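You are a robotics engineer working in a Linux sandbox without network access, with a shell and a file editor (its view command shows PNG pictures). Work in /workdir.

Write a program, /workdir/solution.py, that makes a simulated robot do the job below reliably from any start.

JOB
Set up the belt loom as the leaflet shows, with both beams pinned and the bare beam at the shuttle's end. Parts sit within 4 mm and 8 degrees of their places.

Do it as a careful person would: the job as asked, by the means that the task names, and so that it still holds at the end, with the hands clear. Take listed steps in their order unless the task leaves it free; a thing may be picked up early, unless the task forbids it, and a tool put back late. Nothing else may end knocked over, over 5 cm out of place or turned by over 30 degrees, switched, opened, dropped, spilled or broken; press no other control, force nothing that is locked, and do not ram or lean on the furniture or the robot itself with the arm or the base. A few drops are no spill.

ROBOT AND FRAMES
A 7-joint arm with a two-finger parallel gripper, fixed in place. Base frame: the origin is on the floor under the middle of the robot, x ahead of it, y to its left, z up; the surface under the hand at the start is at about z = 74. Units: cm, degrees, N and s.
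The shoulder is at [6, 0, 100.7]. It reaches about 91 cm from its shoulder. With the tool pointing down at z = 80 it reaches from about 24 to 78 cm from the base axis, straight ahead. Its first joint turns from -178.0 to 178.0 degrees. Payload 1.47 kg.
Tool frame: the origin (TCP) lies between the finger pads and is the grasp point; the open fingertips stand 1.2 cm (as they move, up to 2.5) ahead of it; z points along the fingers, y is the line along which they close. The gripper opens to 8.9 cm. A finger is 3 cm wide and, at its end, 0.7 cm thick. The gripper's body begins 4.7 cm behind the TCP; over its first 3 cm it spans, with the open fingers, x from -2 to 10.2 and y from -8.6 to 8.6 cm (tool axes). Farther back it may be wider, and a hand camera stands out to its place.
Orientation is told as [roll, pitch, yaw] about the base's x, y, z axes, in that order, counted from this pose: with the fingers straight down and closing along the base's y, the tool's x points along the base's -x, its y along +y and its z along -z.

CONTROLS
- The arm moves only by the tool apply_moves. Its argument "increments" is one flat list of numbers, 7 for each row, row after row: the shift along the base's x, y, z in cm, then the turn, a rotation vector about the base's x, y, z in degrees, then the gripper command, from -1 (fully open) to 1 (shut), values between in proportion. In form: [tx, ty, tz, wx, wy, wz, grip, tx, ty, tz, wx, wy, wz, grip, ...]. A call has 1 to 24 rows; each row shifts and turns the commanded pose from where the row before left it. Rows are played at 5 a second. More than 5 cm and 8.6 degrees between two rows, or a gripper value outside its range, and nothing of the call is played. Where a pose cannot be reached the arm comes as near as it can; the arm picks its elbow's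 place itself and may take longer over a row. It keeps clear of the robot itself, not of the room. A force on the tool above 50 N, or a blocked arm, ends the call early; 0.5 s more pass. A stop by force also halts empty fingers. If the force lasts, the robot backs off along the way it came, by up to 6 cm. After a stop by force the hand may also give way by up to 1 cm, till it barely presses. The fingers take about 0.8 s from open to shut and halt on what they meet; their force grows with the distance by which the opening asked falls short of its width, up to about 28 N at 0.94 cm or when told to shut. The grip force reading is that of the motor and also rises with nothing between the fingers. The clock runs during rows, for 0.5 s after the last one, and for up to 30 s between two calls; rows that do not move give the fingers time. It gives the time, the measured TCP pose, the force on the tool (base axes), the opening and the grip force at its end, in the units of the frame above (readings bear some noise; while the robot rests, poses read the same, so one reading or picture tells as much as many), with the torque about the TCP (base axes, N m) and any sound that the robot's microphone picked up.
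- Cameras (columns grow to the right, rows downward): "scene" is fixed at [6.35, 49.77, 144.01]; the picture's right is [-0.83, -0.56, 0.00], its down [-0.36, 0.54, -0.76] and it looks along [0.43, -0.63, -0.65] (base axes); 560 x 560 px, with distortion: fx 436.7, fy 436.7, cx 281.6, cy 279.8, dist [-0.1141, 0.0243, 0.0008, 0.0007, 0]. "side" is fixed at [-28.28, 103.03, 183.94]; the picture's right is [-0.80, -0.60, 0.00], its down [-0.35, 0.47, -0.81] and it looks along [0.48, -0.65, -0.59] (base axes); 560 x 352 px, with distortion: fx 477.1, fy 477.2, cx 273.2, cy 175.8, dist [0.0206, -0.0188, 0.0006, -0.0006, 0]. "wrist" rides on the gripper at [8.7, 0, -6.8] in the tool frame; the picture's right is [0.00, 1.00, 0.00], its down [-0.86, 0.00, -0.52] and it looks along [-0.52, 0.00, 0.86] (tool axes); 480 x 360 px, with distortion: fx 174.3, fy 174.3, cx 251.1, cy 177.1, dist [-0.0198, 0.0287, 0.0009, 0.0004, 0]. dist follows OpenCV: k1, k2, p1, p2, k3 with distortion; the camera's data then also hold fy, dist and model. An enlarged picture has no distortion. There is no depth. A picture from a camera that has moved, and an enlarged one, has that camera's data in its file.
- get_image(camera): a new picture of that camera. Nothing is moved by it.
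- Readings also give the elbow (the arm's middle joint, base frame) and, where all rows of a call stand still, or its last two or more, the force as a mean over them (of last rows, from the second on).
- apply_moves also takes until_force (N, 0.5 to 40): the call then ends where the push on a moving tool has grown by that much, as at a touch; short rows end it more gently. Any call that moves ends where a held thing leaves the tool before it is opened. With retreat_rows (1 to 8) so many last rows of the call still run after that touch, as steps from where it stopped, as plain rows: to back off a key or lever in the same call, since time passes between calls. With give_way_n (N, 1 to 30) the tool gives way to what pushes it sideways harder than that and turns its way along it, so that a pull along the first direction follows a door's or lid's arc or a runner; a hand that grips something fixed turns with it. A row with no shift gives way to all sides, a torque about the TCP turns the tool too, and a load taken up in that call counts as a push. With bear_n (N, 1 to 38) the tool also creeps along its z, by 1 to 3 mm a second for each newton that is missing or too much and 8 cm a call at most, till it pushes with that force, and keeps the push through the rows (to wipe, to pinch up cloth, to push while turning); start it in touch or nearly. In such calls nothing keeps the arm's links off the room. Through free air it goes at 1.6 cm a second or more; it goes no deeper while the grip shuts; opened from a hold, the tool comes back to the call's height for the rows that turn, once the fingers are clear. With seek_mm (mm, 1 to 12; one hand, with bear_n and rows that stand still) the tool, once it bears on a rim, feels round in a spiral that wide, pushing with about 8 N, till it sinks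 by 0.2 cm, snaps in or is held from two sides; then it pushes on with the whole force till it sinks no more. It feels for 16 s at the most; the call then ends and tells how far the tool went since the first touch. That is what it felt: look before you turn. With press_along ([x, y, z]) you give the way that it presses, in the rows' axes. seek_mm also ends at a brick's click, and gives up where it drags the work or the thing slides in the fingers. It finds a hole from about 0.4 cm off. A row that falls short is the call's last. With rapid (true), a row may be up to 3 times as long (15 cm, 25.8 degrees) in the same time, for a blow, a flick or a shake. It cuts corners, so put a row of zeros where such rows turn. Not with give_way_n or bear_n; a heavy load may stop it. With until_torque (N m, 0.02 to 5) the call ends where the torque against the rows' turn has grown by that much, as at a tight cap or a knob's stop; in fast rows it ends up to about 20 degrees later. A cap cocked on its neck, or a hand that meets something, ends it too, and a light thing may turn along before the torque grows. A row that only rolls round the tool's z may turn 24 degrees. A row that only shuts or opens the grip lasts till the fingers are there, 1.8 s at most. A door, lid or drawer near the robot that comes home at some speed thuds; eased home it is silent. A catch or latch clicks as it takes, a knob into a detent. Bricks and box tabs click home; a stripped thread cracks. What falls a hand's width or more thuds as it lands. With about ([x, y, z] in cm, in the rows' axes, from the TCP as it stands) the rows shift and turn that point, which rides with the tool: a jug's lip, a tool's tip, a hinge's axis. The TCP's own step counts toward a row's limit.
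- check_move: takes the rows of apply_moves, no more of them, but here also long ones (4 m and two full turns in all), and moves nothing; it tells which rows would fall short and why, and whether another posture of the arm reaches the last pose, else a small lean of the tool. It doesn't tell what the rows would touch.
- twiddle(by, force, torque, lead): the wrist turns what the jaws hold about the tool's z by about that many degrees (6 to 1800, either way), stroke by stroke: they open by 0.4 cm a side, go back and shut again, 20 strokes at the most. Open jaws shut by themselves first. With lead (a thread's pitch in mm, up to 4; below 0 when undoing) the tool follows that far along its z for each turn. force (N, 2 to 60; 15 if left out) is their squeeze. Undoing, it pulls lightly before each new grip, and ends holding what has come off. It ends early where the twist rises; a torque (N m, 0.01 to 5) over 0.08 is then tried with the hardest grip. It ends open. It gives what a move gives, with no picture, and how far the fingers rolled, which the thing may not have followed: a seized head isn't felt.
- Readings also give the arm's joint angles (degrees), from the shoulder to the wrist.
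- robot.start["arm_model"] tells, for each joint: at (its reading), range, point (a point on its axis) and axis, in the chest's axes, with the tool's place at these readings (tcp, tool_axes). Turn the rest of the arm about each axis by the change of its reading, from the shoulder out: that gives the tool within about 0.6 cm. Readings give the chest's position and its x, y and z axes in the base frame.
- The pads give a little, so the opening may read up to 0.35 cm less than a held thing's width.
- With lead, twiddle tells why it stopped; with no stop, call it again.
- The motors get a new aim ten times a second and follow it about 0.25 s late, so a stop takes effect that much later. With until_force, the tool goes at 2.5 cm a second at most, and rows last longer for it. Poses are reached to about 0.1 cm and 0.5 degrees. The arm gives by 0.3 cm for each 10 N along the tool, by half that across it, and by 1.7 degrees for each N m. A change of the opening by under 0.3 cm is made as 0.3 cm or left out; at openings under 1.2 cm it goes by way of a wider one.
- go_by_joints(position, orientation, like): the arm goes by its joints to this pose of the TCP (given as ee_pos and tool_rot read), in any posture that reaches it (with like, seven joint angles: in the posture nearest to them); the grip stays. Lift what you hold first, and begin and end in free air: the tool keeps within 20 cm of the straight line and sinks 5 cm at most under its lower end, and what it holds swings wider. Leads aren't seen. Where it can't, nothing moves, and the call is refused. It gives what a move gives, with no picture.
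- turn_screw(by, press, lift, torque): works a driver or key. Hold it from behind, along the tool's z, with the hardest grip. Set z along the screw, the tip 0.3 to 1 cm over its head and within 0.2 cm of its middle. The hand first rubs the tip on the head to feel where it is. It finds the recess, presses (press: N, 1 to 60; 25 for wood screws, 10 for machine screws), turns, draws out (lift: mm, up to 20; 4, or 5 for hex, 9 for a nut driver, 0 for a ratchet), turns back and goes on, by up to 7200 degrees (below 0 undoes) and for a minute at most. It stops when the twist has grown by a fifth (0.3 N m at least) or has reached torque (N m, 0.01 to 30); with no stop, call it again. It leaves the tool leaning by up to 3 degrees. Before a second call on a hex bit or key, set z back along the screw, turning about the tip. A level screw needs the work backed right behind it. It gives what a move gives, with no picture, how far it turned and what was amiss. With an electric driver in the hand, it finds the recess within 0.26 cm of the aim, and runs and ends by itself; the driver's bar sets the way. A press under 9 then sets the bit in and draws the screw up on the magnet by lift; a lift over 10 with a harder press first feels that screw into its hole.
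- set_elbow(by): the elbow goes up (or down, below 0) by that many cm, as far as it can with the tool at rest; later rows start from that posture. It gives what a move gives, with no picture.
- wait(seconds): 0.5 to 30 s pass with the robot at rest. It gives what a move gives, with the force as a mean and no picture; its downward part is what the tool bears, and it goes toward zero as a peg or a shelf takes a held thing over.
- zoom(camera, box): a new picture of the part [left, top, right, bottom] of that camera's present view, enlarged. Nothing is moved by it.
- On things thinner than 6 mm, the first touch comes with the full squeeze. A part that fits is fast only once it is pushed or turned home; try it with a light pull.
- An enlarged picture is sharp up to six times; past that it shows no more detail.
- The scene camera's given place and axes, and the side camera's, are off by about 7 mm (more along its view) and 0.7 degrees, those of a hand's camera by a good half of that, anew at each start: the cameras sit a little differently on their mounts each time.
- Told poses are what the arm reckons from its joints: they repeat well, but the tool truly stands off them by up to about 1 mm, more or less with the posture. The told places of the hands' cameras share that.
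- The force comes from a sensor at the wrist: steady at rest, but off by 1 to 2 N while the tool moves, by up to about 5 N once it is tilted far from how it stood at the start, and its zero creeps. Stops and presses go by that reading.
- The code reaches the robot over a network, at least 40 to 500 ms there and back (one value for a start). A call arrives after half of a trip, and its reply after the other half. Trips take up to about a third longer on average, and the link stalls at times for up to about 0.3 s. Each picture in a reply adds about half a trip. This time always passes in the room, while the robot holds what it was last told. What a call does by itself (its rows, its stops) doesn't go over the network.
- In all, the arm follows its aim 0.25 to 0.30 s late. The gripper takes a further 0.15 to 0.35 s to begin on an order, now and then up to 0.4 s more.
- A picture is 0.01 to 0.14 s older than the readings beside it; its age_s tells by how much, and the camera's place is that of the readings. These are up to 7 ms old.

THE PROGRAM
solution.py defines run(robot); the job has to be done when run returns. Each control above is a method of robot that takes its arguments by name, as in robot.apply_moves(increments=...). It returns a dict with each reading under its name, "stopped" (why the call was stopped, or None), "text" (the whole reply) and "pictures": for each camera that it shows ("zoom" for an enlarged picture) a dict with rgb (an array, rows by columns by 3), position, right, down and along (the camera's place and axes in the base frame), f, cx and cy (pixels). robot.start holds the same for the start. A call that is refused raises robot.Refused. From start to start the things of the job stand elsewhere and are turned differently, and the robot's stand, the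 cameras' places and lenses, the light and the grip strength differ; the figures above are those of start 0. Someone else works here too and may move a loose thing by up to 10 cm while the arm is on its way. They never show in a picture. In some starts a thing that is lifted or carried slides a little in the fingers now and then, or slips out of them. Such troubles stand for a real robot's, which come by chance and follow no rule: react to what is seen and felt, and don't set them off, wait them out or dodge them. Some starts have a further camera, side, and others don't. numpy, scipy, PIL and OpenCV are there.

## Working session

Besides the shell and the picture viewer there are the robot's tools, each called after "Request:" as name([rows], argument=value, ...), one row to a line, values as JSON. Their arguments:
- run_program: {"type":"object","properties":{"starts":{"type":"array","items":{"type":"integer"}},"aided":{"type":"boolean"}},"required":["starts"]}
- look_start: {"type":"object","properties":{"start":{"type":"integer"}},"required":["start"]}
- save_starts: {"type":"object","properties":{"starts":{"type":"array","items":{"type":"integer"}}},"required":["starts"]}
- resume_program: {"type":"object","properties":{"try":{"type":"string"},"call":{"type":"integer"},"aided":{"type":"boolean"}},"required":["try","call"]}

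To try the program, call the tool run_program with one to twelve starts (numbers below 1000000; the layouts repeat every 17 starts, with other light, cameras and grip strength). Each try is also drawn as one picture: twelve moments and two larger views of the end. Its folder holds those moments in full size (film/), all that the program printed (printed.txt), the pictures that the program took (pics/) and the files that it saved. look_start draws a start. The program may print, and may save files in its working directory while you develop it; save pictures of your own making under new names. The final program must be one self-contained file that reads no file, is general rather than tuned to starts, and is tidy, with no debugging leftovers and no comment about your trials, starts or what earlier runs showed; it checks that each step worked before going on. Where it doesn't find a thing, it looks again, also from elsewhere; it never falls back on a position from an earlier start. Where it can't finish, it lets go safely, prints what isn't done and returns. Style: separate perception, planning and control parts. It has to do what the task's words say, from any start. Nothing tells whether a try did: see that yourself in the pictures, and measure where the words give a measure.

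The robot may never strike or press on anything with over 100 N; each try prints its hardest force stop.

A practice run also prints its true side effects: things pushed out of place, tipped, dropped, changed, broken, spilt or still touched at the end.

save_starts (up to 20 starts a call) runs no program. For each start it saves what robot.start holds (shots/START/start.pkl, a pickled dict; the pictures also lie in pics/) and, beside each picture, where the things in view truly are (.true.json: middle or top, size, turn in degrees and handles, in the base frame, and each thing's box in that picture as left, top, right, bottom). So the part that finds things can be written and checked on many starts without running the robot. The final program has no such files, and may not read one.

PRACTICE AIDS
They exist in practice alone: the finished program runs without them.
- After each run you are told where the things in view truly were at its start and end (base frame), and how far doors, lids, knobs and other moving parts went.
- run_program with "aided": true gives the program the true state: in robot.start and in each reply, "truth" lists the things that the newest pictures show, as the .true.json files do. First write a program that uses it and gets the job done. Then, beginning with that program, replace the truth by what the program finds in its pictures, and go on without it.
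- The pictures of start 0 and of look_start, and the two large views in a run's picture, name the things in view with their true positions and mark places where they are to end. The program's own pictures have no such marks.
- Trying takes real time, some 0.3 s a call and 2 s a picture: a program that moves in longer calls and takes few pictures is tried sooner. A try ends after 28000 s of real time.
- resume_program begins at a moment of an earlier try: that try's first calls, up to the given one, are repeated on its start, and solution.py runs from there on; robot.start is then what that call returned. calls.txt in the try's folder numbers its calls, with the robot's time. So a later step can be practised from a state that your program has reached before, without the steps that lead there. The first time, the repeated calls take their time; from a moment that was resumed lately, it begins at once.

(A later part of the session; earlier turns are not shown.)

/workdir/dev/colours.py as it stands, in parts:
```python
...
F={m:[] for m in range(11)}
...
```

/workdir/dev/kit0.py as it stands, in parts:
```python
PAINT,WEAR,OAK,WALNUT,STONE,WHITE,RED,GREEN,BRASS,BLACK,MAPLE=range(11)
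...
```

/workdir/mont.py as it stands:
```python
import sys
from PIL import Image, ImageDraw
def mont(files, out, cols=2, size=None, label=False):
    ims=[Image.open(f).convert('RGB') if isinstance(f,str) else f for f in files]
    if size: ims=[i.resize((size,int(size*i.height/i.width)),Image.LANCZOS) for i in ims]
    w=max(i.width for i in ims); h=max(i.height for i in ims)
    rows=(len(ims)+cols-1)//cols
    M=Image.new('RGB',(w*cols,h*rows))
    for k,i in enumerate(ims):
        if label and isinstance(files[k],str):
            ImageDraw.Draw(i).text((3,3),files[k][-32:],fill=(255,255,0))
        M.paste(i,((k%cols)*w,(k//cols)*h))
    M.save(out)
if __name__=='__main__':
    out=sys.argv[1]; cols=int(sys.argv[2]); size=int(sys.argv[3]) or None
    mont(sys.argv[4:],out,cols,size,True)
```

```bash
cd /workdir && cat dev/kit0.py dev/base.py dev/m0.py dev/colours.py && cat solution.py
```

```text
PAINT,WEAR,OAK,WALNUT,STONE,WHITE,RED,GREEN,BRASS,BLACK,MAPLE=range(11)
def post(h):
    t=h/2; prong=[(t-2.2,rectangle(.29,1.1)),(t-.3,rectangle(.29,1.1)),(t,rectangle(.15,1.1))]
    return [box(OAK,(-.8,.8),(-.8,.8),(-t,1.6-t)),box(OAK,(-1.24,1.24),(-1.1,1.1),(1.6-t,t-2.2))]+[Solid(OAK,prong,frame((x,0,0))) for x in(-.95,.95)]
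def beam(dr):
    S=list(dr)
    for s in(-1,1): S+=[roller(OAK,.6,s*3.4,s*6.2),slab(OAK,1.2,1.4,1.2,at=(0,s*7.6,0)),mouth(circle(.45),circle(.6),(0,s*7.8,1.2),.15)]
    return S
K={'short post':post(7.6),'tall post':post(11.6),'bare beam':beam([roller(OAK,1.04,-3.4,3.4,.15)]),
'red warp beam':beam([roller(RED,1.12,-.9,.9)]+[roller(m,1.12,s*a,s*b) for s in(-1,1) for m,a,b in((WHITE,.9,1.55),(BLACK,1.55,2.15),(RED,2.15,3.4))]),
'weaving shuttle':[slab(MAPLE,1.4,5,.9,.6,.2,(0,0,-.26)),roller(GREEN,.8,-2.8,2.8,height=.37)],
'heddle rod':[roller(WHITE,.72,-3.2,3.2)]+[r for s in(-1,1) for r in(roller(OAK,.4,s*3.2,s*6.2),roller(OAK,.72,s*6.2,s*7.3,.15))],
'brass pin':[Solid(BRASS,[(-4.3,circle(.2)),(-3.9,circle(.4)),(2.5,circle(.4))]),Solid(BRASS,[(2.5,circle(.8)),(3.9,circle(.8)),(4.3,circle(.6))])],
'loom base':[slab(WALNUT,16.5,9.5,1.3,.5)],'post rack':[slab(STONE,8.5,5.5,1.3,.2)],'pin rack':[slab(STONE,4.25,8.5,1.8,.2)]}
K={k:Shape(v) for k,v in K.items()}
import numpy as np, pickle, time, os, sys
from scipy.spatial.transform import Rotation as Rot
R0=np.diag([-1.,1.,-1.])
def rot_of(rpy): return Rot.from_euler('xyz',rpy,degrees=True).as_matrix()@R0
def rpy_of(R): return Rot.from_matrix(R@R0.T).as_euler('xyz',degrees=True)
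def down(yaw,tilt=0): return Rot.from_euler('z',yaw,degrees=True).as_matrix()@R0@Rot.from_euler('y',tilt,degrees=True).as_matrix()
class Arm:
    def __init__(s,robot):
        s.r=robot; s.last=robot.start; s.grip=-1; s.shots=[]
    @property
    def p(s): return np.array(s.last['ee_pos'])
    @property
    def R(s): return rot_of(s.last['tool_rot'])
    def show(s,tag=''):
        l=s.last; print(tag,'t',l['t'],l['ee_pos'],l['tool_rot'],'F',l['force'],'T',l['torque'],'w',l['width'],l['grip_force'],l['joint angles'],l['stopped'])
    def rows(s,rows,**k):
        s.last=s.r.apply_moves(increments=[float(x) for r in rows for x in r],**k); return s.last
    def move(s,p=None,R=None,grip=None,step=4.5,**k):
        if grip is not None: s.grip=grip
        d=(np.array(p,float)-s.p) if p is not None else np.zeros(3)
        w=Rot.from_matrix(R@s.R.T).as_rotvec(degrees=True) if R is not None else np.zeros(3)
        n=int(max(1,np.ceil(np.linalg.norm(d)/step),np.ceil(np.linalg.norm(w)/8)))
        rows=[list(d/n)+list(w/n)+[s.grip]]*n
        for i in range(0,n,24):
            s.rows(rows[i:i+24],**k)
            if s.last['stopped']: break
        return s.last
    def joints(s,p,R):
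        az=np.degrees(np.arctan2(p[1],p[0]-6)); yaw=np.degrees(np.arctan2(-R[0,1],R[1,1]))
        j7=(180+az-yaw+180)%360-180
        s.last=s.r.go_by_joints(position=[float(x) for x in p],orientation=[float(x) for x in rpy_of(R)],like=[float(az),0,0,105,0,70,float(np.clip(j7,-170,170))])
    def zoom(s,P,rad,cam='wrist',tag=''):
        c=s.r.start['pictures'][cam]
        if cam=='wrist':
            Rs=rot_of(s.r.start['tool_rot']); ps=np.array(s.r.start['ee_pos'])
            M=s.R@Rs.T; pos=s.p+M@(c['position']-ps); ax=[M@c[k] for k in('right','down','along')]
        else: pos=c['position']; ax=[c[k] for k in('right','down','along')]
        q=np.array(ax)@(np.array(P)-pos); x=q[:2]/q[2]; r2=x@x; x=x*(1+c['dist'][0]*r2+c['dist'][1]*r2*r2)
        u=c['f']*x+[c['cx'],c['cy']]; h=c['f']*rad/q[2]
        H,W=c['rgb'].shape[:2]
        box=[int(max(0,u[0]-h)),int(max(0,u[1]-h)),int(min(W,u[0]+h)),int(min(H,u[1]+h))]
        r=s.r.zoom(camera=cam,box=box); pic=r['pictures']['zoom']

        s.shots.append(dict(pic=pic,cam=cam,p=s.p,R=s.R,tag=tag,q=s.last['joint angles'],truth=r.get('truth'),width=s.last['width'])); return pic
    def save(s,name): pickle.dump(s.shots,open(name,'wb'))
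import numpy as np, cv2
from scipy.spatial.transform import Rotation
def frame(at=(0,0,0),rot=(0,0,0)):
    T=np.eye(4); T[:3,:3]=Rotation.from_rotvec(rot,degrees=True).as_matrix(); T[:3,3]=at; return T
def apply(T,P): return P@T[:3,:3].T+T[:3,3]
def unit(v): return v/np.maximum(np.linalg.norm(v,axis=-1,keepdims=True),1e-12)
def rect(hx,hy,cut=0):
    if not cut: return np.array([[hx,-hy],[hx,hy],[-hx,hy],[-hx,-hy]],float)
    q=np.array([[hx-cut,-hy],[hx,cut-hy],[hx,hy-cut],[hx-cut,hy]]); return np.vstack([q,-q])
def circle(r,n=32):
    a=np.arange(n)*2*np.pi/n; return r*np.c_[np.cos(a),np.sin(a)]
class Solid:
    def __init__(s,rings,at=(0,0,0),along_y=False,hole=False):
        T=frame(at,(90,0,0) if along_y else (0,0,0))
        V=np.array([apply(T,np.c_[p,np.full(len(p),z)]) for z,p in rings]); s.V=V; s.hole=hole
        nxt=np.roll(V,-1,1); K=V.shape[1]; up=np.tile(T[:3,2],(1,K,1))
        side=unit(np.cross(nxt[:-1]-V[:-1],V[1:]-V[:-1]))
        if hole:
            F=np.concatenate([-side,up]); F0=np.concatenate([F[:1],F[1:]])
            s.edges=[a.reshape(-1,3) for a in (V,nxt,F0,F0)]
        else:
            F=np.concatenate([-up,side,up])
            s.edges=[np.concatenate(a).reshape(-1,3) for a in ((V,V[:-1]),(nxt,V[1:]),(F[:-1],side),(F[1:],np.roll(side,1,1)))]
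            s.n=np.vstack([side.reshape(-1,3),-T[:3,2],T[:3,2]]); s.d=np.sum(s.n*np.vstack([V[:-1].reshape(-1,3),V[0,0],V[-1,0]]),1)
    def hides(s,P,eye,shrink=.03):
        a=P@s.n.T-s.d+shrink; b=s.n@eye-s.d+shrink
        with np.errstate(all='ignore'): t=a/(a-b)
        enter=np.where(a>0,np.where(b>0,2,t),0).max(1); leave=np.where((a<=0)&(b>0),t,1).min(1)
        return enter<leave
class Model:
    def __init__(s,solids,step=.2):
        s.solids=[x for x in solids if not x.hole]
        A,B,N1,N2=[np.vstack([x.edges[i] for x in solids]) for i in range(4)]
        hole=np.concatenate([[x.hole]*len(x.edges[0]) for x in solids])
        n=np.maximum(1,(np.linalg.norm(B-A,axis=1)/step+.377).astype(int))
        i=np.repeat(np.arange(len(A)),n); t=np.concatenate([(np.arange(k)+.5)/k for k in n])
        s.P=A[i]+t[:,None]*(B-A)[i]; s.T=unit(B-A)[i]; s.N1=N1[i]; s.N2=N2[i]; s.hole=hole[i]
        s.sharp=(np.sum(s.N1*s.N2,1)<.9)|s.hole
    def visible(s,eye):
        v=unit(eye-s.P); a=np.sum(v*s.N1,1)>0; b=np.sum(v*s.N2,1)>0
        i=np.flatnonzero((a!=b)|(a&s.sharp))
        for x in s.solids: i=i[~x.hides(s.P[i]+s.hole[i,None]*v[i]*.6,eye)]
        return i
def Tcam(c):
    T=np.eye(4); T[:3,:3]=Rotation.from_matrix(np.array([c['right'],c['down'],c['along']]).T).as_matrix(); T[:3,3]=c['position']; return T
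def project(c,T,P,fs=1):
    q=(P-T[:3,3])@T[:3,:3]; return q[:,:2]/q[:,2:]*c['f']*fs+[c['cx'],c['cy']]
def match(c,u,n,L):
    img=c.setdefault('img',cv2.GaussianBlur(c['rgb'].astype('f4'),(0,0),.6))
    t=np.c_[-n[:,1],n[:,0]]; s=np.arange(-L-2,L+2.1,.5)
    prof=0
    for k in (-1.5,0,1.5):
        q=(u[:,None]+s[None,:,None]*n[:,None]+k*t[:,None]).astype('f4')
        prof=prof+cv2.remap(img,q[...,0],q[...,1],cv2.INTER_CUBIC,borderMode=cv2.BORDER_REPLICATE)/3
    g=np.linalg.norm(prof[:,4:]-prof[:,:-4],axis=2)/2; s=s[2:-2]
    pk=(g[:,1:-1]>g[:,:-2])&(g[:,1:-1]>=g[:,2:])&(g[:,1:-1]>3)
    sc=pk*np.sqrt(g[:,1:-1])*np.exp(-.5*(s[1:-1]/(L/2))**2)
    j=sc.argmax(1)+1; r=np.arange(len(u)); a,b,cc=g[r,j-1],g[r,j],g[r,j+1]
    off=s[j]+.25*(a-cc)/np.minimum(a-2*b+cc,-1e-6)
    return off,(sc.max(1)>0)*np.minimum(b/12,1)
def solve(views,build,x0,sig,Ls,draw=None):
    """build(x)-> list of (model,pose), function view->camera T"""
    from scipy.optimize import least_squares
    names=list(x0); x=np.array([x0[k] for k in names],float); xp=x.copy(); sg=np.array([sig.get(k,.3) for k in names])
    for L in Ls:
        bodies,cam=build(dict(zip(names,x))); M=[]
        for vi,v in enumerate(views):
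            c=v['pic']; T,fs=cam(vi,v); H,W=c['rgb'].shape[:2]
            for bi,(m,X) in enumerate(bodies):
                i=m.visible(apply(np.linalg.inv(X),T[:3,3]))
                for bj,(m2,X2) in enumerate(bodies):
                    if bj!=bi:
                        I=np.linalg.inv(X2)
                        for so in m2.solids: i=i[~so.hides(apply(I@X,m.P[i]),apply(I,T[:3,3]))]
                u=project(c,T,apply(X,m.P[i]),fs); t=unit(project(c,T,apply(X,m.P[i]+.01*m.T[i]),fs)-u); n=np.c_[t[:,1],-t[:,0]]
                ok=(u>4).all(1)&(u[:,0]<W-5)&(u[:,1]<H-5); i,u,n=i[ok],u[ok],n[ok]
                if not len(i): continue
                off,w=match(c,u,n,L); off=np.where(w>0,off,0); M.append((vi,bi,i,u+off[:,None]*n,n,w))
        def res(x):
            bodies,cam=build(dict(zip(names,x))); out=[]
            for vi,bi,i,q,n,w in M:
                m,X=bodies[bi]; T,fs=cam(vi,views[vi]); out.append(np.sum((project(views[vi]['pic'],T,apply(X,m.P[i]),fs)-q)*n,1))
            return np.concatenate(out)
        r=res(x); J=np.array([(res(x+1e-5*e)-r)/1e-5 for e in np.eye(len(x))]).T; w0=np.concatenate([m[5] for m in M]); dx=np.zeros(len(x))
        for _ in range(8):
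            w=w0/(1+((r+J@dx)/(L/4))**2)**2
            Hh=J.T@(J*w[:,None])+np.diag(1/sg**2); dx=-np.linalg.solve(Hh,J.T@(w*r)+(x-xp)/sg**2)
        x+=dx
    print('rms',np.sqrt(np.sum(w*(r+J@dx)**2)/w.sum()).round(3),'inl',w.sum().round(),len(w))
    print({k:round(float(v),3) for k,v in zip(names,x)})
    if draw:
        from PIL import Image; import sys; sys.path.insert(0,'/workdir'); from mont import mont
        ims=[]
        for vi in draw[1]:
            im=cv2.resize(views[vi]['pic']['rgb'],None,fx=2,fy=2,interpolation=cv2.INTER_CUBIC)
            for m in M:
                if m[0]==vi:
                    mo,X=bodies[m[1]]; T,fs=cam(vi,views[vi]); u=project(views[vi]['pic'],T,apply(X,mo.P[m[2]]),fs)
                    for p,q,w in zip(u,m[3],m[5]): cv2.circle(im,tuple(int(round(a)) for a in p*2+.5),1,(0,255,0) if w>0 and np.linalg.norm(p-q)<.8 else (255,0,255),-1)
            ims.append(Image.fromarray(im))
        mont(ims,draw[0],2)
    return dict(zip(names,x))
exec(open('/workdir/src/00_head.py').read()); exec(open('/workdir/dev/kit0.py').read())
import pickle,glob,sys
sys.path.insert(0,'/workdir/dev'); from ortho import proj
F={m:[] for m in range(11)}
def feat(rgb):
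    l=np.log(cv2.GaussianBlur(rgb.astype('f4'),(0,0),1)+4); return np.dstack([l[...,0]-l[...,1],l[...,1]-l[...,2],l[...,1]])
for f in sorted(glob.glob('/workdir/runs/006_*/d3.pkl')):
    d=pickle.load(open(f,'rb')); th={(t['name'],tuple(t['centre'])):t for s in d for t in s['truth']}.values(); out=[]
    for s in d:
        c=s['pic']; ft=feat(c['rgb']); teal=(ft[...,0]<-.2)&(abs(ft[...,1])<.25)&(ft[...,2]>3.6); ref=np.median(ft[teal],0); out.append(ref)
        if s['cam']=='scene': continue
        lab=np.full(ft.shape[:2],255,'u1'); items=[]
        for t in th:
            if t['name'] in K and not t['tilt']:
                for so in K[t['name']].solids:
                    P=carry(frame(t['centre'],(0,0,t['yaw'])),so.corners); items.append((P[:,2].max(),so.material,P))
        for _,m,P in sorted(items,key=lambda i:i[0]):
            if ((P-c['position'])@c['along']).min()>1: cv2.fillConvexPoly(lab,cv2.convexHull(proj(c,P).astype('i4')),m)
        for m in range(2,11): F[m].append(ft[cv2.erode((lab==m).astype('u1'),np.ones((7,7) if m not in(WHITE,BLACK) else (4,4)))>0]-ref)
        tb=ndimage.binary_fill_holes(teal)&(cv2.erode((lab==255).astype('u1'),np.ones((15,15)))>0)
        if not any(t['tilt'] for t in th): F[0].append((ft[tb]-ref)[::3])
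    out=np.array(out); print(f[-14:-7],'wrist',np.delete(out,[1,10],0).mean(0).round(2),np.delete(out,[1,10],0).std(0).round(2),'scene',out[[1,10]].round(2).tolist())
col={0:(0,255,255),OAK:(255,160,0),WALNUT:(255,60,160),STONE:(150,150,150),WHITE:(255,255,255),RED:(255,0,0),GREEN:(0,255,0),BRASS:(255,255,0),MAPLE:(80,80,255)}
im=np.zeros((600,1600,3),'u1')
for m,c in col.items():
    X=np.vstack(F[m]); print(m,len(X),np.percentile(X,[10,50,90],axis=0).T.round(2).tolist()); X=X[np.random.permutation(len(X))[:200000 if m==0 else 5000]]
    im[np.clip((400-X[:,1]*350).astype(int),0,599),np.clip((120+X[:,0]*350).astype(int),0,799)]=c
    im[np.clip((150-X[:,2]*200).astype(int),0,599),800+np.clip((120+X[:,0]*350).astype(int),0,799)]=c
cv2.imwrite('/tmp/a.png',im[...,::-1])
import numpy as np, pickle, time, os, sys
from scipy.spatial.transform import Rotation as Rot
R0=np.diag([-1.,1.,-1.])
def rot_of(rpy): return Rot.from_euler('xyz',rpy,degrees=True).as_matrix()@R0
def rpy_of(R): return Rot.from_matrix(R@R0.T).as_euler('xyz',degrees=True)
def down(yaw,tilt=0): return Rot.from_euler('z',yaw,degrees=True).as_matrix()@R0@Rot.from_euler('y',tilt,degrees=True).as_matrix()
class Arm:
    def __init__(s,robot):
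        s.r=robot; s.last=robot.start; s.grip=-1; s.shots=[]
    @property
    def p(s): return np.array(s.last['ee_pos'])
    @property
    def R(s): return rot_of(s.last['tool_rot'])
    def show(s,tag=''):
        l=s.last; print(tag,'t',l['t'],l['ee_pos'],l['tool_rot'],'F',l['force'],'T',l['torque'],'w',l['width'],l['grip_force'],l['joint angles'],l['stopped'])
    def rows(s,rows,**k):
        s.last=s.r.apply_moves(increments=[float(x) for r in rows for x in r],**k); return s.last
    def move(s,p=None,R=None,grip=None,step=4.5,**k):
        if grip is not None: s.grip=grip
        d=(np.array(p,float)-s.p) if p is not None else np.zeros(3)
        w=Rot.from_matrix(R@s.R.T).as_rotvec(degrees=True) if R is not None else np.zeros(3)
        n=int(max(1,np.ceil(np.linalg.norm(d)/step),np.ceil(np.linalg.norm(w)/8)))
        rows=[list(d/n)+list(w/n)+[s.grip]]*n
        for i in range(0,n,24):
            s.rows(rows[i:i+24],**k)
            if s.last['stopped']: break
        return s.last
    def joints(s,p,R):
        az=np.degrees(np.arctan2(p[1],p[0]-6)); yaw=np.degrees(np.arctan2(-R[0,1],R[1,1]))
        j7=(180+az-yaw+180)%360-180
        s.last=s.r.go_by_joints(position=[float(x) for x in p],orientation=[float(x) for x in rpy_of(R)],like=[float(az),0,0,105,0,70,float(np.clip(j7,-170,170))])
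    def zoom(s,P,rad,cam='wrist',tag=''):
        c=s.r.start['pictures'][cam]
        if cam=='wrist':
            Rs=rot_of(s.r.start['tool_rot']); ps=np.array(s.r.start['ee_pos'])
            M=s.R@Rs.T; pos=s.p+M@(c['position']-ps); ax=[M@c[k] for k in('right','down','along')]
        else: pos=c['position']; ax=[c[k] for k in('right','down','along')]
        q=np.array(ax)@(np.array(P)-pos); x=q[:2]/q[2]; r2=x@x; x=x*(1+c['dist'][0]*r2+c['dist'][1]*r2*r2)
        u=c['f']*x+[c['cx'],c['cy']]; h=c['f']*rad/q[2]
        H,W=c['rgb'].shape[:2]
        box=[int(max(0,u[0]-h)),int(max(0,u[1]-h)),int(min(W,u[0]+h)),int(min(H,u[1]+h))]
        r=s.r.zoom(camera=cam,box=box); pic=r['pictures']['zoom']

        s.shots.append(dict(pic=pic,cam=cam,p=s.p,R=s.R,tag=tag,q=s.last['joint angles'],truth=r.get('truth'),width=s.last['width'])); return pic
    def save(s,name): pickle.dump(s.shots,open(name,'wb'))
def run(robot):
    a=Arm(robot)
    a.move([a.p[0],a.p[1],108])
    first=True
    for yaw,tilt,x,ys in ((90,-12,52,(-42,-7,28)),(180,8,54,(38,0,-38)),(270,-12,52,(-30,5,40))):
        for y in ys:
            R=down(yaw,tilt); along=R@np.array([-.25,0,.968]); cam=np.array([x,y,74])-along*40/-along[2]
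            p=cam-R@np.array([8.7,0,-6.8])
            r=np.hypot(p[0]-6,p[1]); p[:2]=[6,0]+(p[:2]-[6,0])*min(1,58/r)
            if first: a.joints(p,R)
            else: a.move(p,R)
            first=False; a.show(str(p.round(1)))
            r=robot.zoom(camera='wrist',box=[101,0,401,225]); a.shots.append(dict(pic=r['pictures']['zoom'],cam='wrist',p=a.p,R=a.R,q=a.last['joint angles'],truth=r.get('truth'),width=a.last['width'],tag='survey'))
            if (yaw,y) in((90,-42),(270,40)):
                a.zoom([52,-np.sign(y)*25,76],30,cam='scene',tag='survey')
    pickle.dump(robot.start,open('start.pkl','wb'))
    a.save('d3.pkl')
    if abs(robot.start['ee_pos'][0]-43.33)<.3 and abs(robot.start['ee_pos'][1]-13)<1:
        a.move([45,0,95],down(200))
        for d in ([0,0,-1],[0,0,-1],[.03,0,0],[.03,0,0],[.03,0,0],[-.03,0,0],[-.03,0,0],[-.03,0,0],[-.03,0,0],[0,0,0],[0,0,0],[0,.03,0],[0,.03,0],[0,.03,0],[0,-.03,0],[0,-.03,0],[0,-.03,0],[0,0,-.3],[0,0,-.3],[0,0,-.3],[.05,0,-.3],[0,0,-.3],[0,.05,-.3],[0,0,-.3],[0,0,.3],[0,0,.3],[0,0,-.3],[0,0,-.3]):
            a.rows([d+[0,0,0,-1]]); print(d,a.last['ee_pos'],a.last['tool_rot'])
```

View /workdir/start0/pics/000_scene.png

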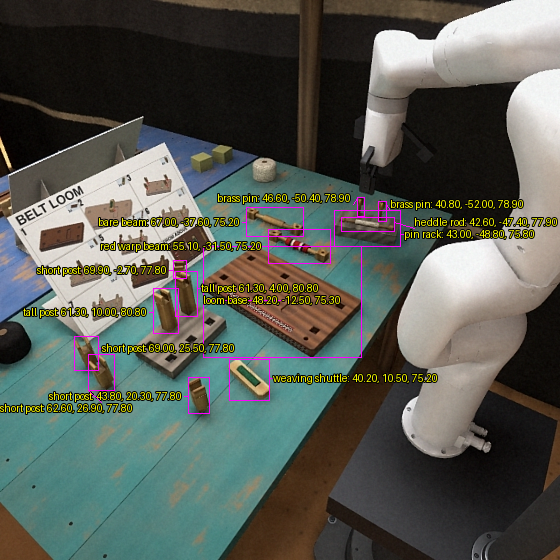

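```bash
cd /workdir && ls runs/005_start0 runs/005_start0/film runs/006_start26 && python3 -c "
import pickle,sys
from PIL import Image
from mont import mont
d=pickle.load(open('runs/006_start26/d3.pkl','rb'))
mont([Image.fromarray(s['pic']['rgb']) for s in d],'/tmp/a.png',4,0)
for t in d[1]['truth']: print(t)
s=pickle.load(open('runs/006_start26/start.pkl','rb'))
print({k:v for k,v in s.items() if k not in('pictures','truth','text')})
print({k:(v if k!='rgb' else v.shape) for k,v in s['pictures']['wrist'].items()})
print({k:(v if k!='rgb' else v.shape) for k,v in d[0]['pic'].items()})
"
```

```text
runs/005_start0:
calls.txt
d2.pkl
film
film.png
pics
printed.txt
solution.py

runs/005_start0/film:
00_0s.png
01_22s.png
02_47s.png
03_69s.png
04_92s.png
05_116s.png
06_147s.png
07_186s.png
08_232s.png
09_290s.png
10_359s.png
11_422s.png

runs/006_start26:
calls.txt
d3.pkl
film
film.png
pics
printed.txt
solution.py
start.pkl
{'name': 'loom base', 'centre': [45.4, -10.6, 75.3], 'size': [33.0, 19.0, 2.6], 'yaw': 160.0, 'tilt': 0, 'foot_top_z': [74.0, 76.6]}
{'name': 'short post', 'centre': [67.5, 25.5, 77.8], 'size': [2.5, 2.2, 7.6], 'yaw': 132.0, 'tilt': 0, 'foot_top_z': [74.0, 81.6]}
{'name': 'short post', 'centre': [48.8, 35.1, 77.8], 'size': [2.5, 2.2, 7.6], 'yaw': -150.0, 'tilt': 0, 'foot_top_z': [74.0, 81.6]}
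{'name': 'short post', 'centre': [62.7, 31.9, 75.1], 'size': [2.5, 2.2, 7.6], 'yaw': -16.0, 'tilt': 90, 'foot_top_z': [74.0, 76.2]}
{'name': 'short post', 'centre': [67.4, 12.2, 77.8], 'size': [2.5, 2.2, 7.6], 'yaw': -125.0, 'tilt': 0, 'foot_top_z': [74.0, 81.6]}
{'name': 'tall post', 'centre': [58.1, 17.1, 80.8], 'size': [2.5, 2.2, 11.6], 'yaw': -82.0, 'tilt': 0, 'foot_top_z': [75.0, 86.6]}
{'name': 'tall post', 'centre': [58.9, 11.2, 80.8], 'size': [2.5, 2.2, 11.6], 'yaw': -82.0, 'tilt': 0, 'foot_top_z': [75.0, 86.6]}
{'name': 'red warp beam', 'centre': [41.2, -29.6, 75.2], 'size': [2.4, 18.0, 2.4], 'yaw': 86.0, 'tilt': 0, 'foot_top_z': [74.0, 76.4]}
{'name': 'bare beam', 'centre': [48.1, -37.2, 75.2], 'size': [2.4, 18.0, 2.4], 'yaw': -92.0, 'tilt': 0, 'foot_top_z': [74.0, 76.4]}
{'name': 'heddle rod', 'centre': [50.5, -47.4, 77.9], 'size': [1.4, 14.6, 1.4], 'yaw': -58.0, 'tilt': 0, 'foot_top_z': [77.2, 78.7]}
{'name': 'brass pin', 'centre': [50.0, -52.4, 78.9], 'size': [1.6, 1.6, 8.6], 'yaw': -58.0, 'tilt': 0, 'foot_top_z': [74.6, 83.2]}
{'name': 'brass pin', 'centre': [55.1, -49.2, 78.9], 'size': [1.6, 1.6, 8.6], 'yaw': -58.0, 'tilt': 0, 'foot_top_z': [74.6, 83.2]}
{'name': 'weaving shuttle', 'centre': [38.7, 19.8, 75.2], 'size': [2.8, 10.0, 2.3], 'yaw': 48.0, 'tilt': 0, 'foot_top_z': [74.0, 76.3]}
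{'name': 'pin rack', 'centre': [51.2, -48.7, 75.8], 'size': [8.5, 17.0, 3.6], 'yaw': -58.0, 'tilt': 0, 'foot_top_z': [74.0, 77.6]}
{'stopped': None, 't': 0.0, 'ee_pos': [34.16, -32.6, 105.57], 'tool_rot': [0.0, 0.0, 0.1], 'force': [0.0, 0.0, 0.0], 'torque': [0.0, 0.0, 0.0], 'width': 8.88, 'grip_force': 0.0, 'joint angles': [-48.4, -9.4, -0.7, 112.5, -0.1, 76.9, 130.8], 'elbow': [6.21, -0.29, 130.5], 'chest position': [0.0, 0.01, 100.7], 'chest axes': [[1.0, 0.0004, 0.0], [-0.0004, 1.0, 0.0], [0.0, 0.0, 1.0]], 'arm_model': {'at': [-48.41, -9.44, -0.74, 112.51, -0.12, 76.94, 130.82], 'range': [[-175.0, 175.0], [-116.0, 118.0], [-175.0, 175.0], [-3.0, 181.0], [-175.0, 175.0], [-95.0, 178.0], [-175.0, 175.0]], 'point': [[6.0, 0.0, 0.0], [6.0, 0.0, 0.0], [2.81, 3.59, 28.9], [6.2, -0.33, 29.76], [29.17, -26.88, 29.56], [29.17, -26.88, 29.56], [34.15, -32.62, 19.86]], 'axis': [[0.0, 0.0, 1.0], [0.7479, 0.6638, 0.0], [-0.1088, 0.1226, 0.9865], [0.7562, 0.6543, 0.0021], [0.6377, -0.7363, -0.2263], [0.7559, 0.6547, 0.0001], [-0.0002, 0.0003, -1.0]], 'slides': [False, False, False, False, False, False, False], 'tcp': [34.15, -32.62, 4.88], 'tool_axes': [[-1.0, -0.0013, 0.0002], [-0.0013, 1.0, 0.0003], [-0.0002, 0.0003, -1.0]]}}
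{'position': array([ 25.42, -32.54, 112.31]), 'right': array([-8.e-04,  1.e+00,  1.e-03]), 'down': array([8.558e-01, 3.000e-04, 5.173e-01]), 'along': array([ 0.5173,  0.0013, -0.8558]), 'f': 174.3, 'cx': 251.1, 'cy': 177.1, 'fy': 174.3, 'dist': array([-0.0198,  0.0287,  0.0009,  0.0004,  0.    ]), 'model': 'radial', 'age_s': 0.053, 'rgb': (360, 480, 3)}
{'position': array([ 44.34, -53.37, 113.95]), 'right': array([-1.    ,  0.0013,  0.002 ]), 'down': array([0.0023, 0.7311, 0.6823]), 'along': array([-5.000e-04,  6.824e-01, -7.311e-01]), 'f': 279.2, 'cx': 240.3, 'cy': 281.6, 'age_s': 0.047, 'rgb': (358, 480, 3)}
```

View /tmp/a.png

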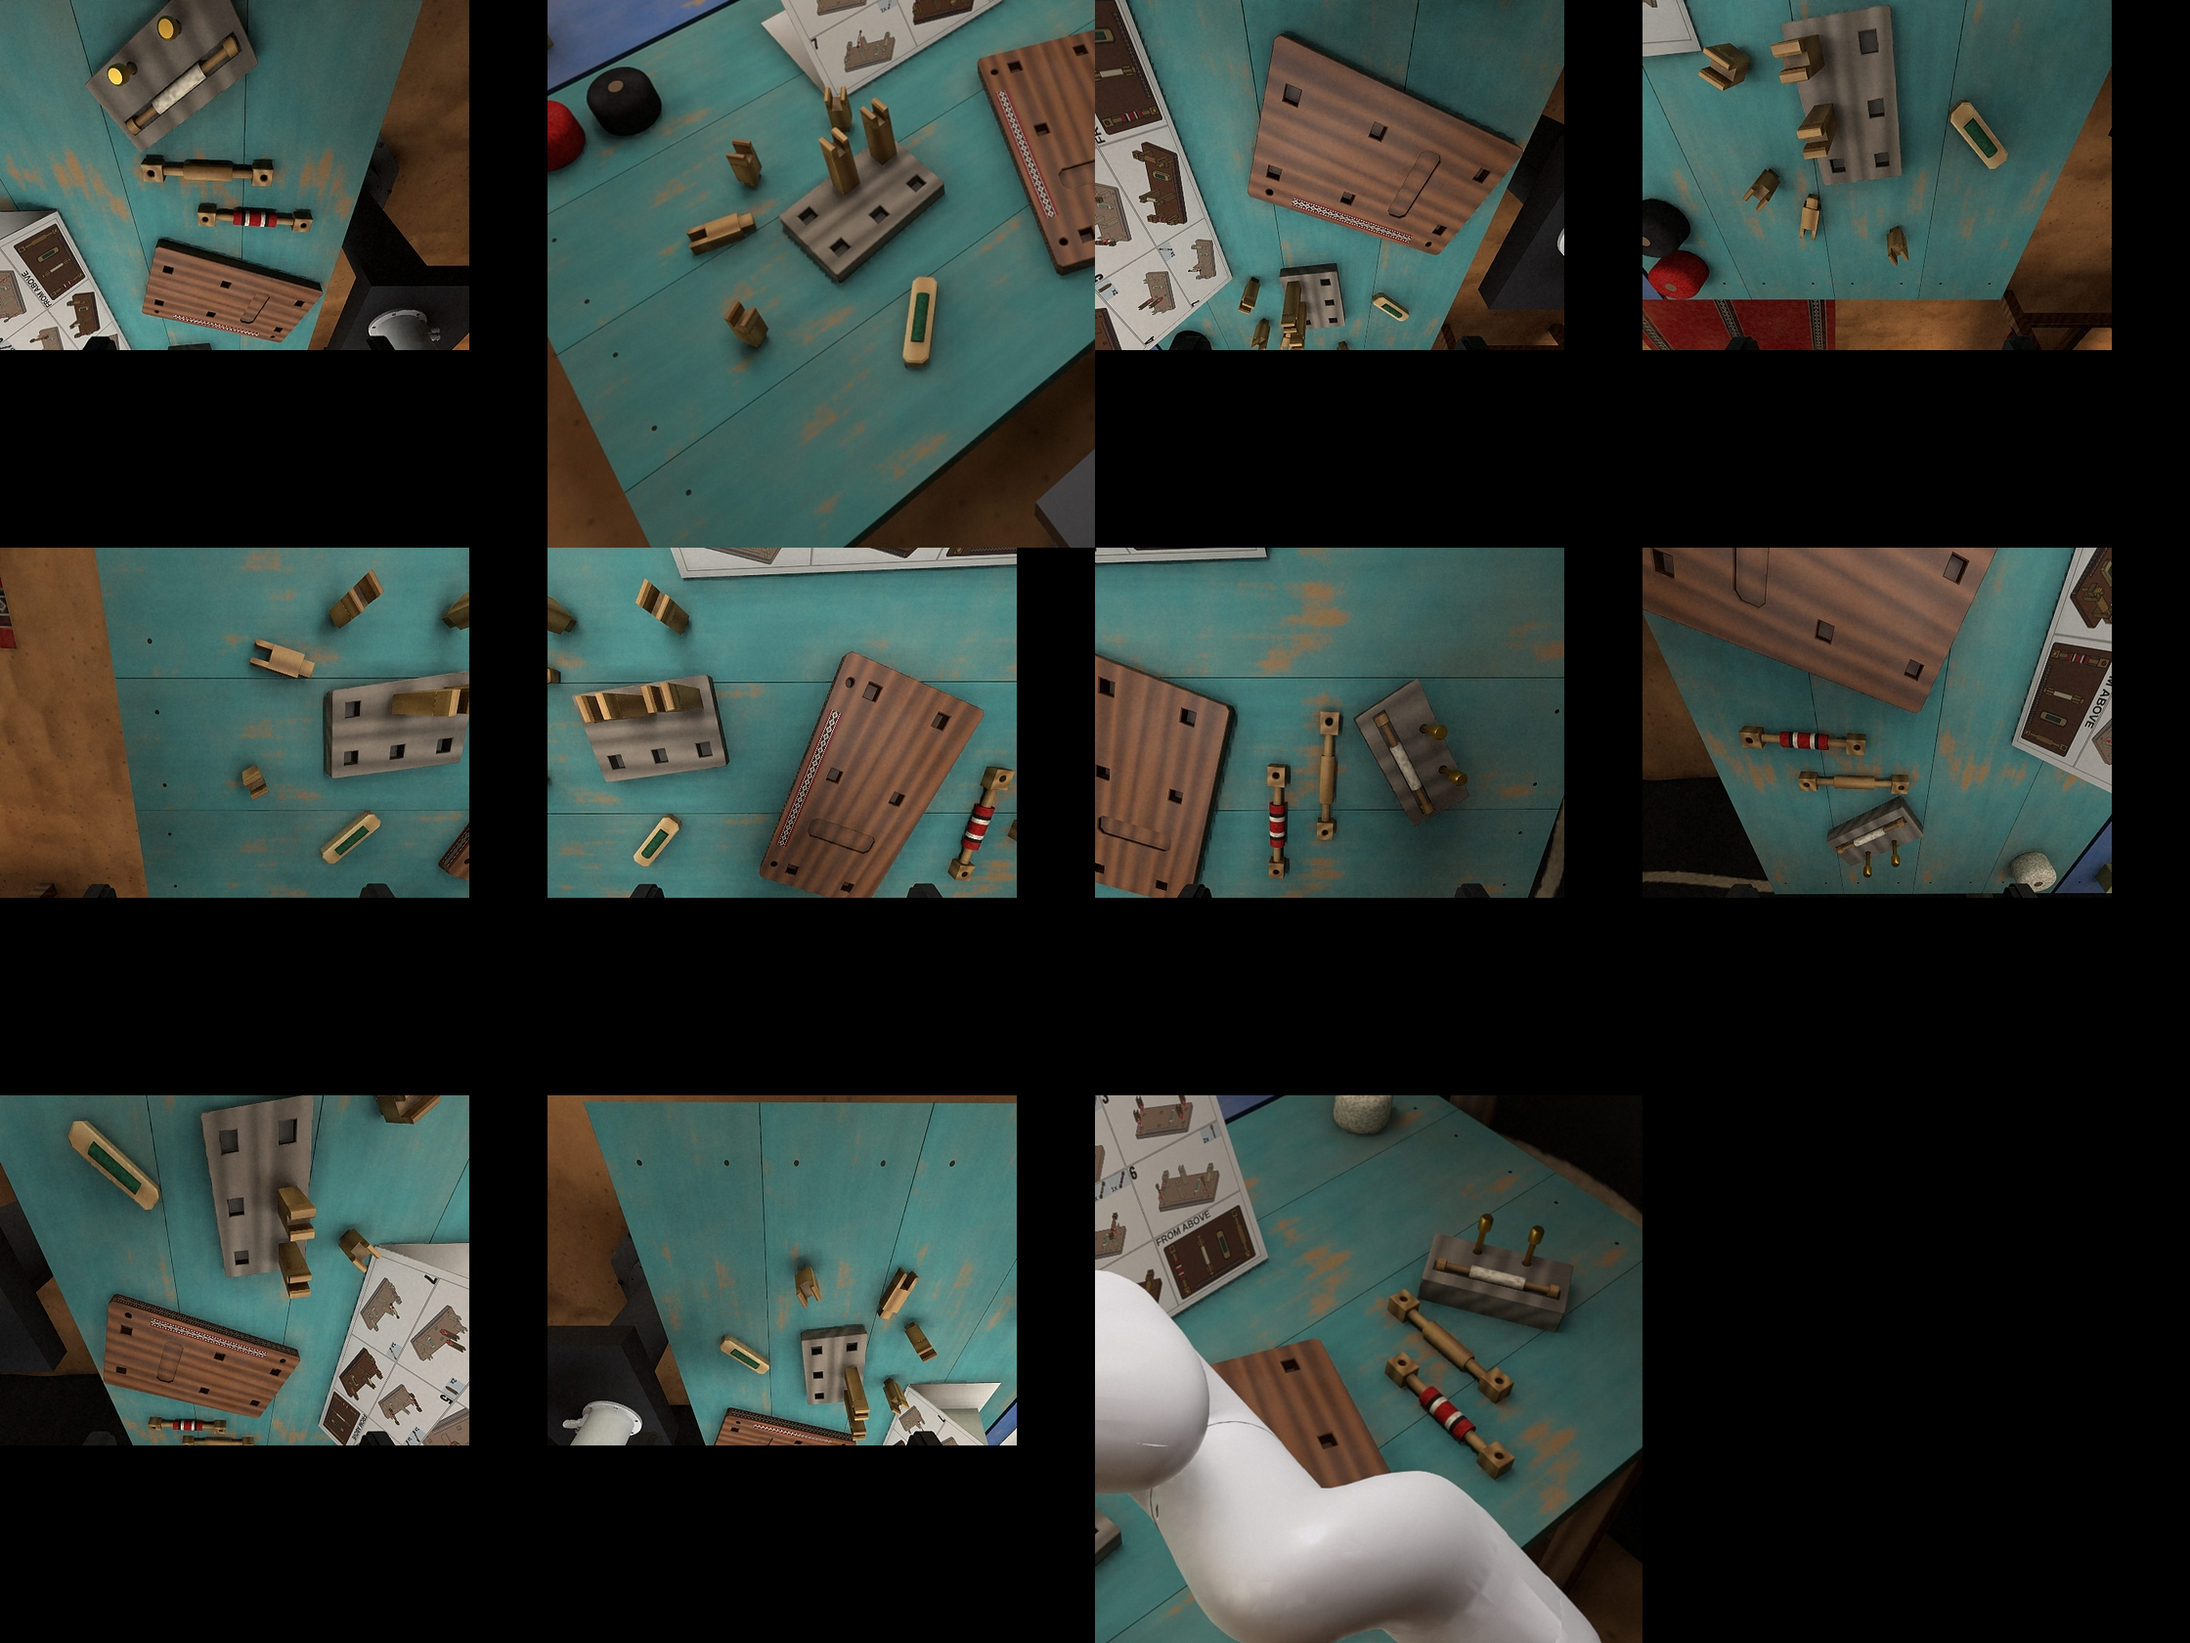

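```bash
cd /workdir && sed -e 's/np.dstack(\[l\[...,0\]-l\[...,1\],l\[...,1\]-l\[...,2\],l\[...,1\]\])/np.dstack([l[...,0]-l[...,1],l[...,1]-l[...,2],l[...,1]])/' dev/colours.py | sed -e '/^im=np.zeros/,$d' -e 's/; print(f\[-14.*$//' > /tmp/c.py && cat >> /tmp/c.py <<'E'
for m in range(11):
    if not F[m]: continue
    X=np.vstack(F[m]); Y=np.c_[X[:,0]+X[:,1],X[:,0]-X[:,1],X[:,2]]
    if len(X): print('PAINT,WEAR,OAK,WALNUT,STONE,WHITE,RED,GREEN,BRASS,BLACK,MAPLE'.split(',')[m],len(X),np.percentile(Y,[3,10,50,90,97] if m else [3,50,97,99,99.8],axis=0).T.round(2).tolist())
E
python3 /tmp/c.py; python3 - <<'E'
import json,glob
for n in range(17):
    th={}
    for f in glob.glob(f'/workdir/shots/{n}/**/*.true.json',recursive=True):
        j=json.load(open(f)); j=j if isinstance(j,list) else j.get('things',j)
        for t in j: th[(t['name'],tuple(t['centre']))]=t
    print(n,[(t['name'][:12],t['centre'],t.get('yaw'),t['size']) for t in th.values() if t['name'] not in('short post','tall post','red warp beam','bare beam','heddle rod','brass pin','weaving shuttle','pin rack','post rack','loom base')],[t['foot_top_z'][0] for t in th.values() if t['name']=='loom base'])
E
```

```text
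PAINT 1700394 [[-0.14, 0.0, 0.37, 0.59, 0.82], [-0.11, 0.0, 0.22, 0.31, 0.36], [-0.39, 0.01, 0.29, 0.34, 0.41]]
OAK 265872 [[0.3, 0.79, 1.11, 1.34, 1.49], [0.05, 0.13, 0.27, 0.38, 0.45], [-1.36, -1.05, -0.45, 0.09, 0.22]]
WALNUT 1428616 [[0.65, 0.79, 0.96, 1.17, 1.26], [0.44, 0.51, 0.58, 0.63, 0.72], [-1.17, -0.69, -0.29, -0.03, 0.07]]
STONE 509823 [[0.43, 0.54, 0.64, 0.68, 0.72], [0.24, 0.39, 0.47, 0.5, 0.52], [-1.2, -0.72, -0.21, 0.03, 0.1]]
WHITE 16175 [[0.48, 0.51, 0.57, 0.69, 1.56], [0.33, 0.36, 0.39, 0.45, 1.32], [-1.29, -0.62, 0.26, 0.58, 0.65]]
RED 9294 [[0.22, 0.79, 1.8, 2.13, 2.22], [0.21, 0.56, 1.71, 2.0, 2.08], [-2.18, -1.75, -1.24, -0.48, 0.02]]
GREEN 9007 [[-0.02, 0.02, 0.21, 0.89, 1.0], [-0.71, -0.66, -0.49, 0.25, 0.33], [-0.82, -0.72, -0.51, -0.12, 0.12]]
BRASS 5712 [[0.42, 0.58, 1.28, 1.76, 1.89], [-0.6, -0.39, -0.11, 0.41, 0.44], [-1.04, -0.87, -0.33, 0.53, 0.78]]
BLACK 1567 [[-0.0, 0.38, 0.64, 1.45, 1.83], [-0.0, 0.26, 0.46, 1.41, 1.79], [-1.89, -1.54, -0.39, 0.43, 0.55]]
MAPLE 12256 [[0.29, 0.75, 0.99, 1.1, 1.13], [0.11, 0.25, 0.33, 0.36, 0.37], [-0.55, -0.31, 0.09, 0.26, 0.33]]
0 [] [74.0]
1 [('leaflet', [77.6, 7.2, 87.3], -84.0, [42.0, 19.3, 26.5])] [74.0]
2 [] [74.0]
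3 [('leaflet', [83.8, 7.0, 87.3], -93.0, [42.0, 19.3, 26.5])] [74.0]
4 [] [74.0]
5 [] [74.0]
6 [] [74.0]
7 [('leaflet', [76.6, -6.8, 87.3], -83.0, [42.0, 19.3, 26.5])] [74.0]
8 [('leaflet', [77.9, -1.3, 87.3], -96.0, [42.0, 19.3, 26.5])] [74.0]
9 [] [74.0]
10 [] [74.0]
11 [] [74.0]
12 [] [74.0]
13 [] [74.0]
14 [] [74.0]
15 [('leaflet', [75.1, 5.7, 87.3], -93.0, [42.0, 19.3, 26.5])] [74.0]
16 [] [74.0]
```

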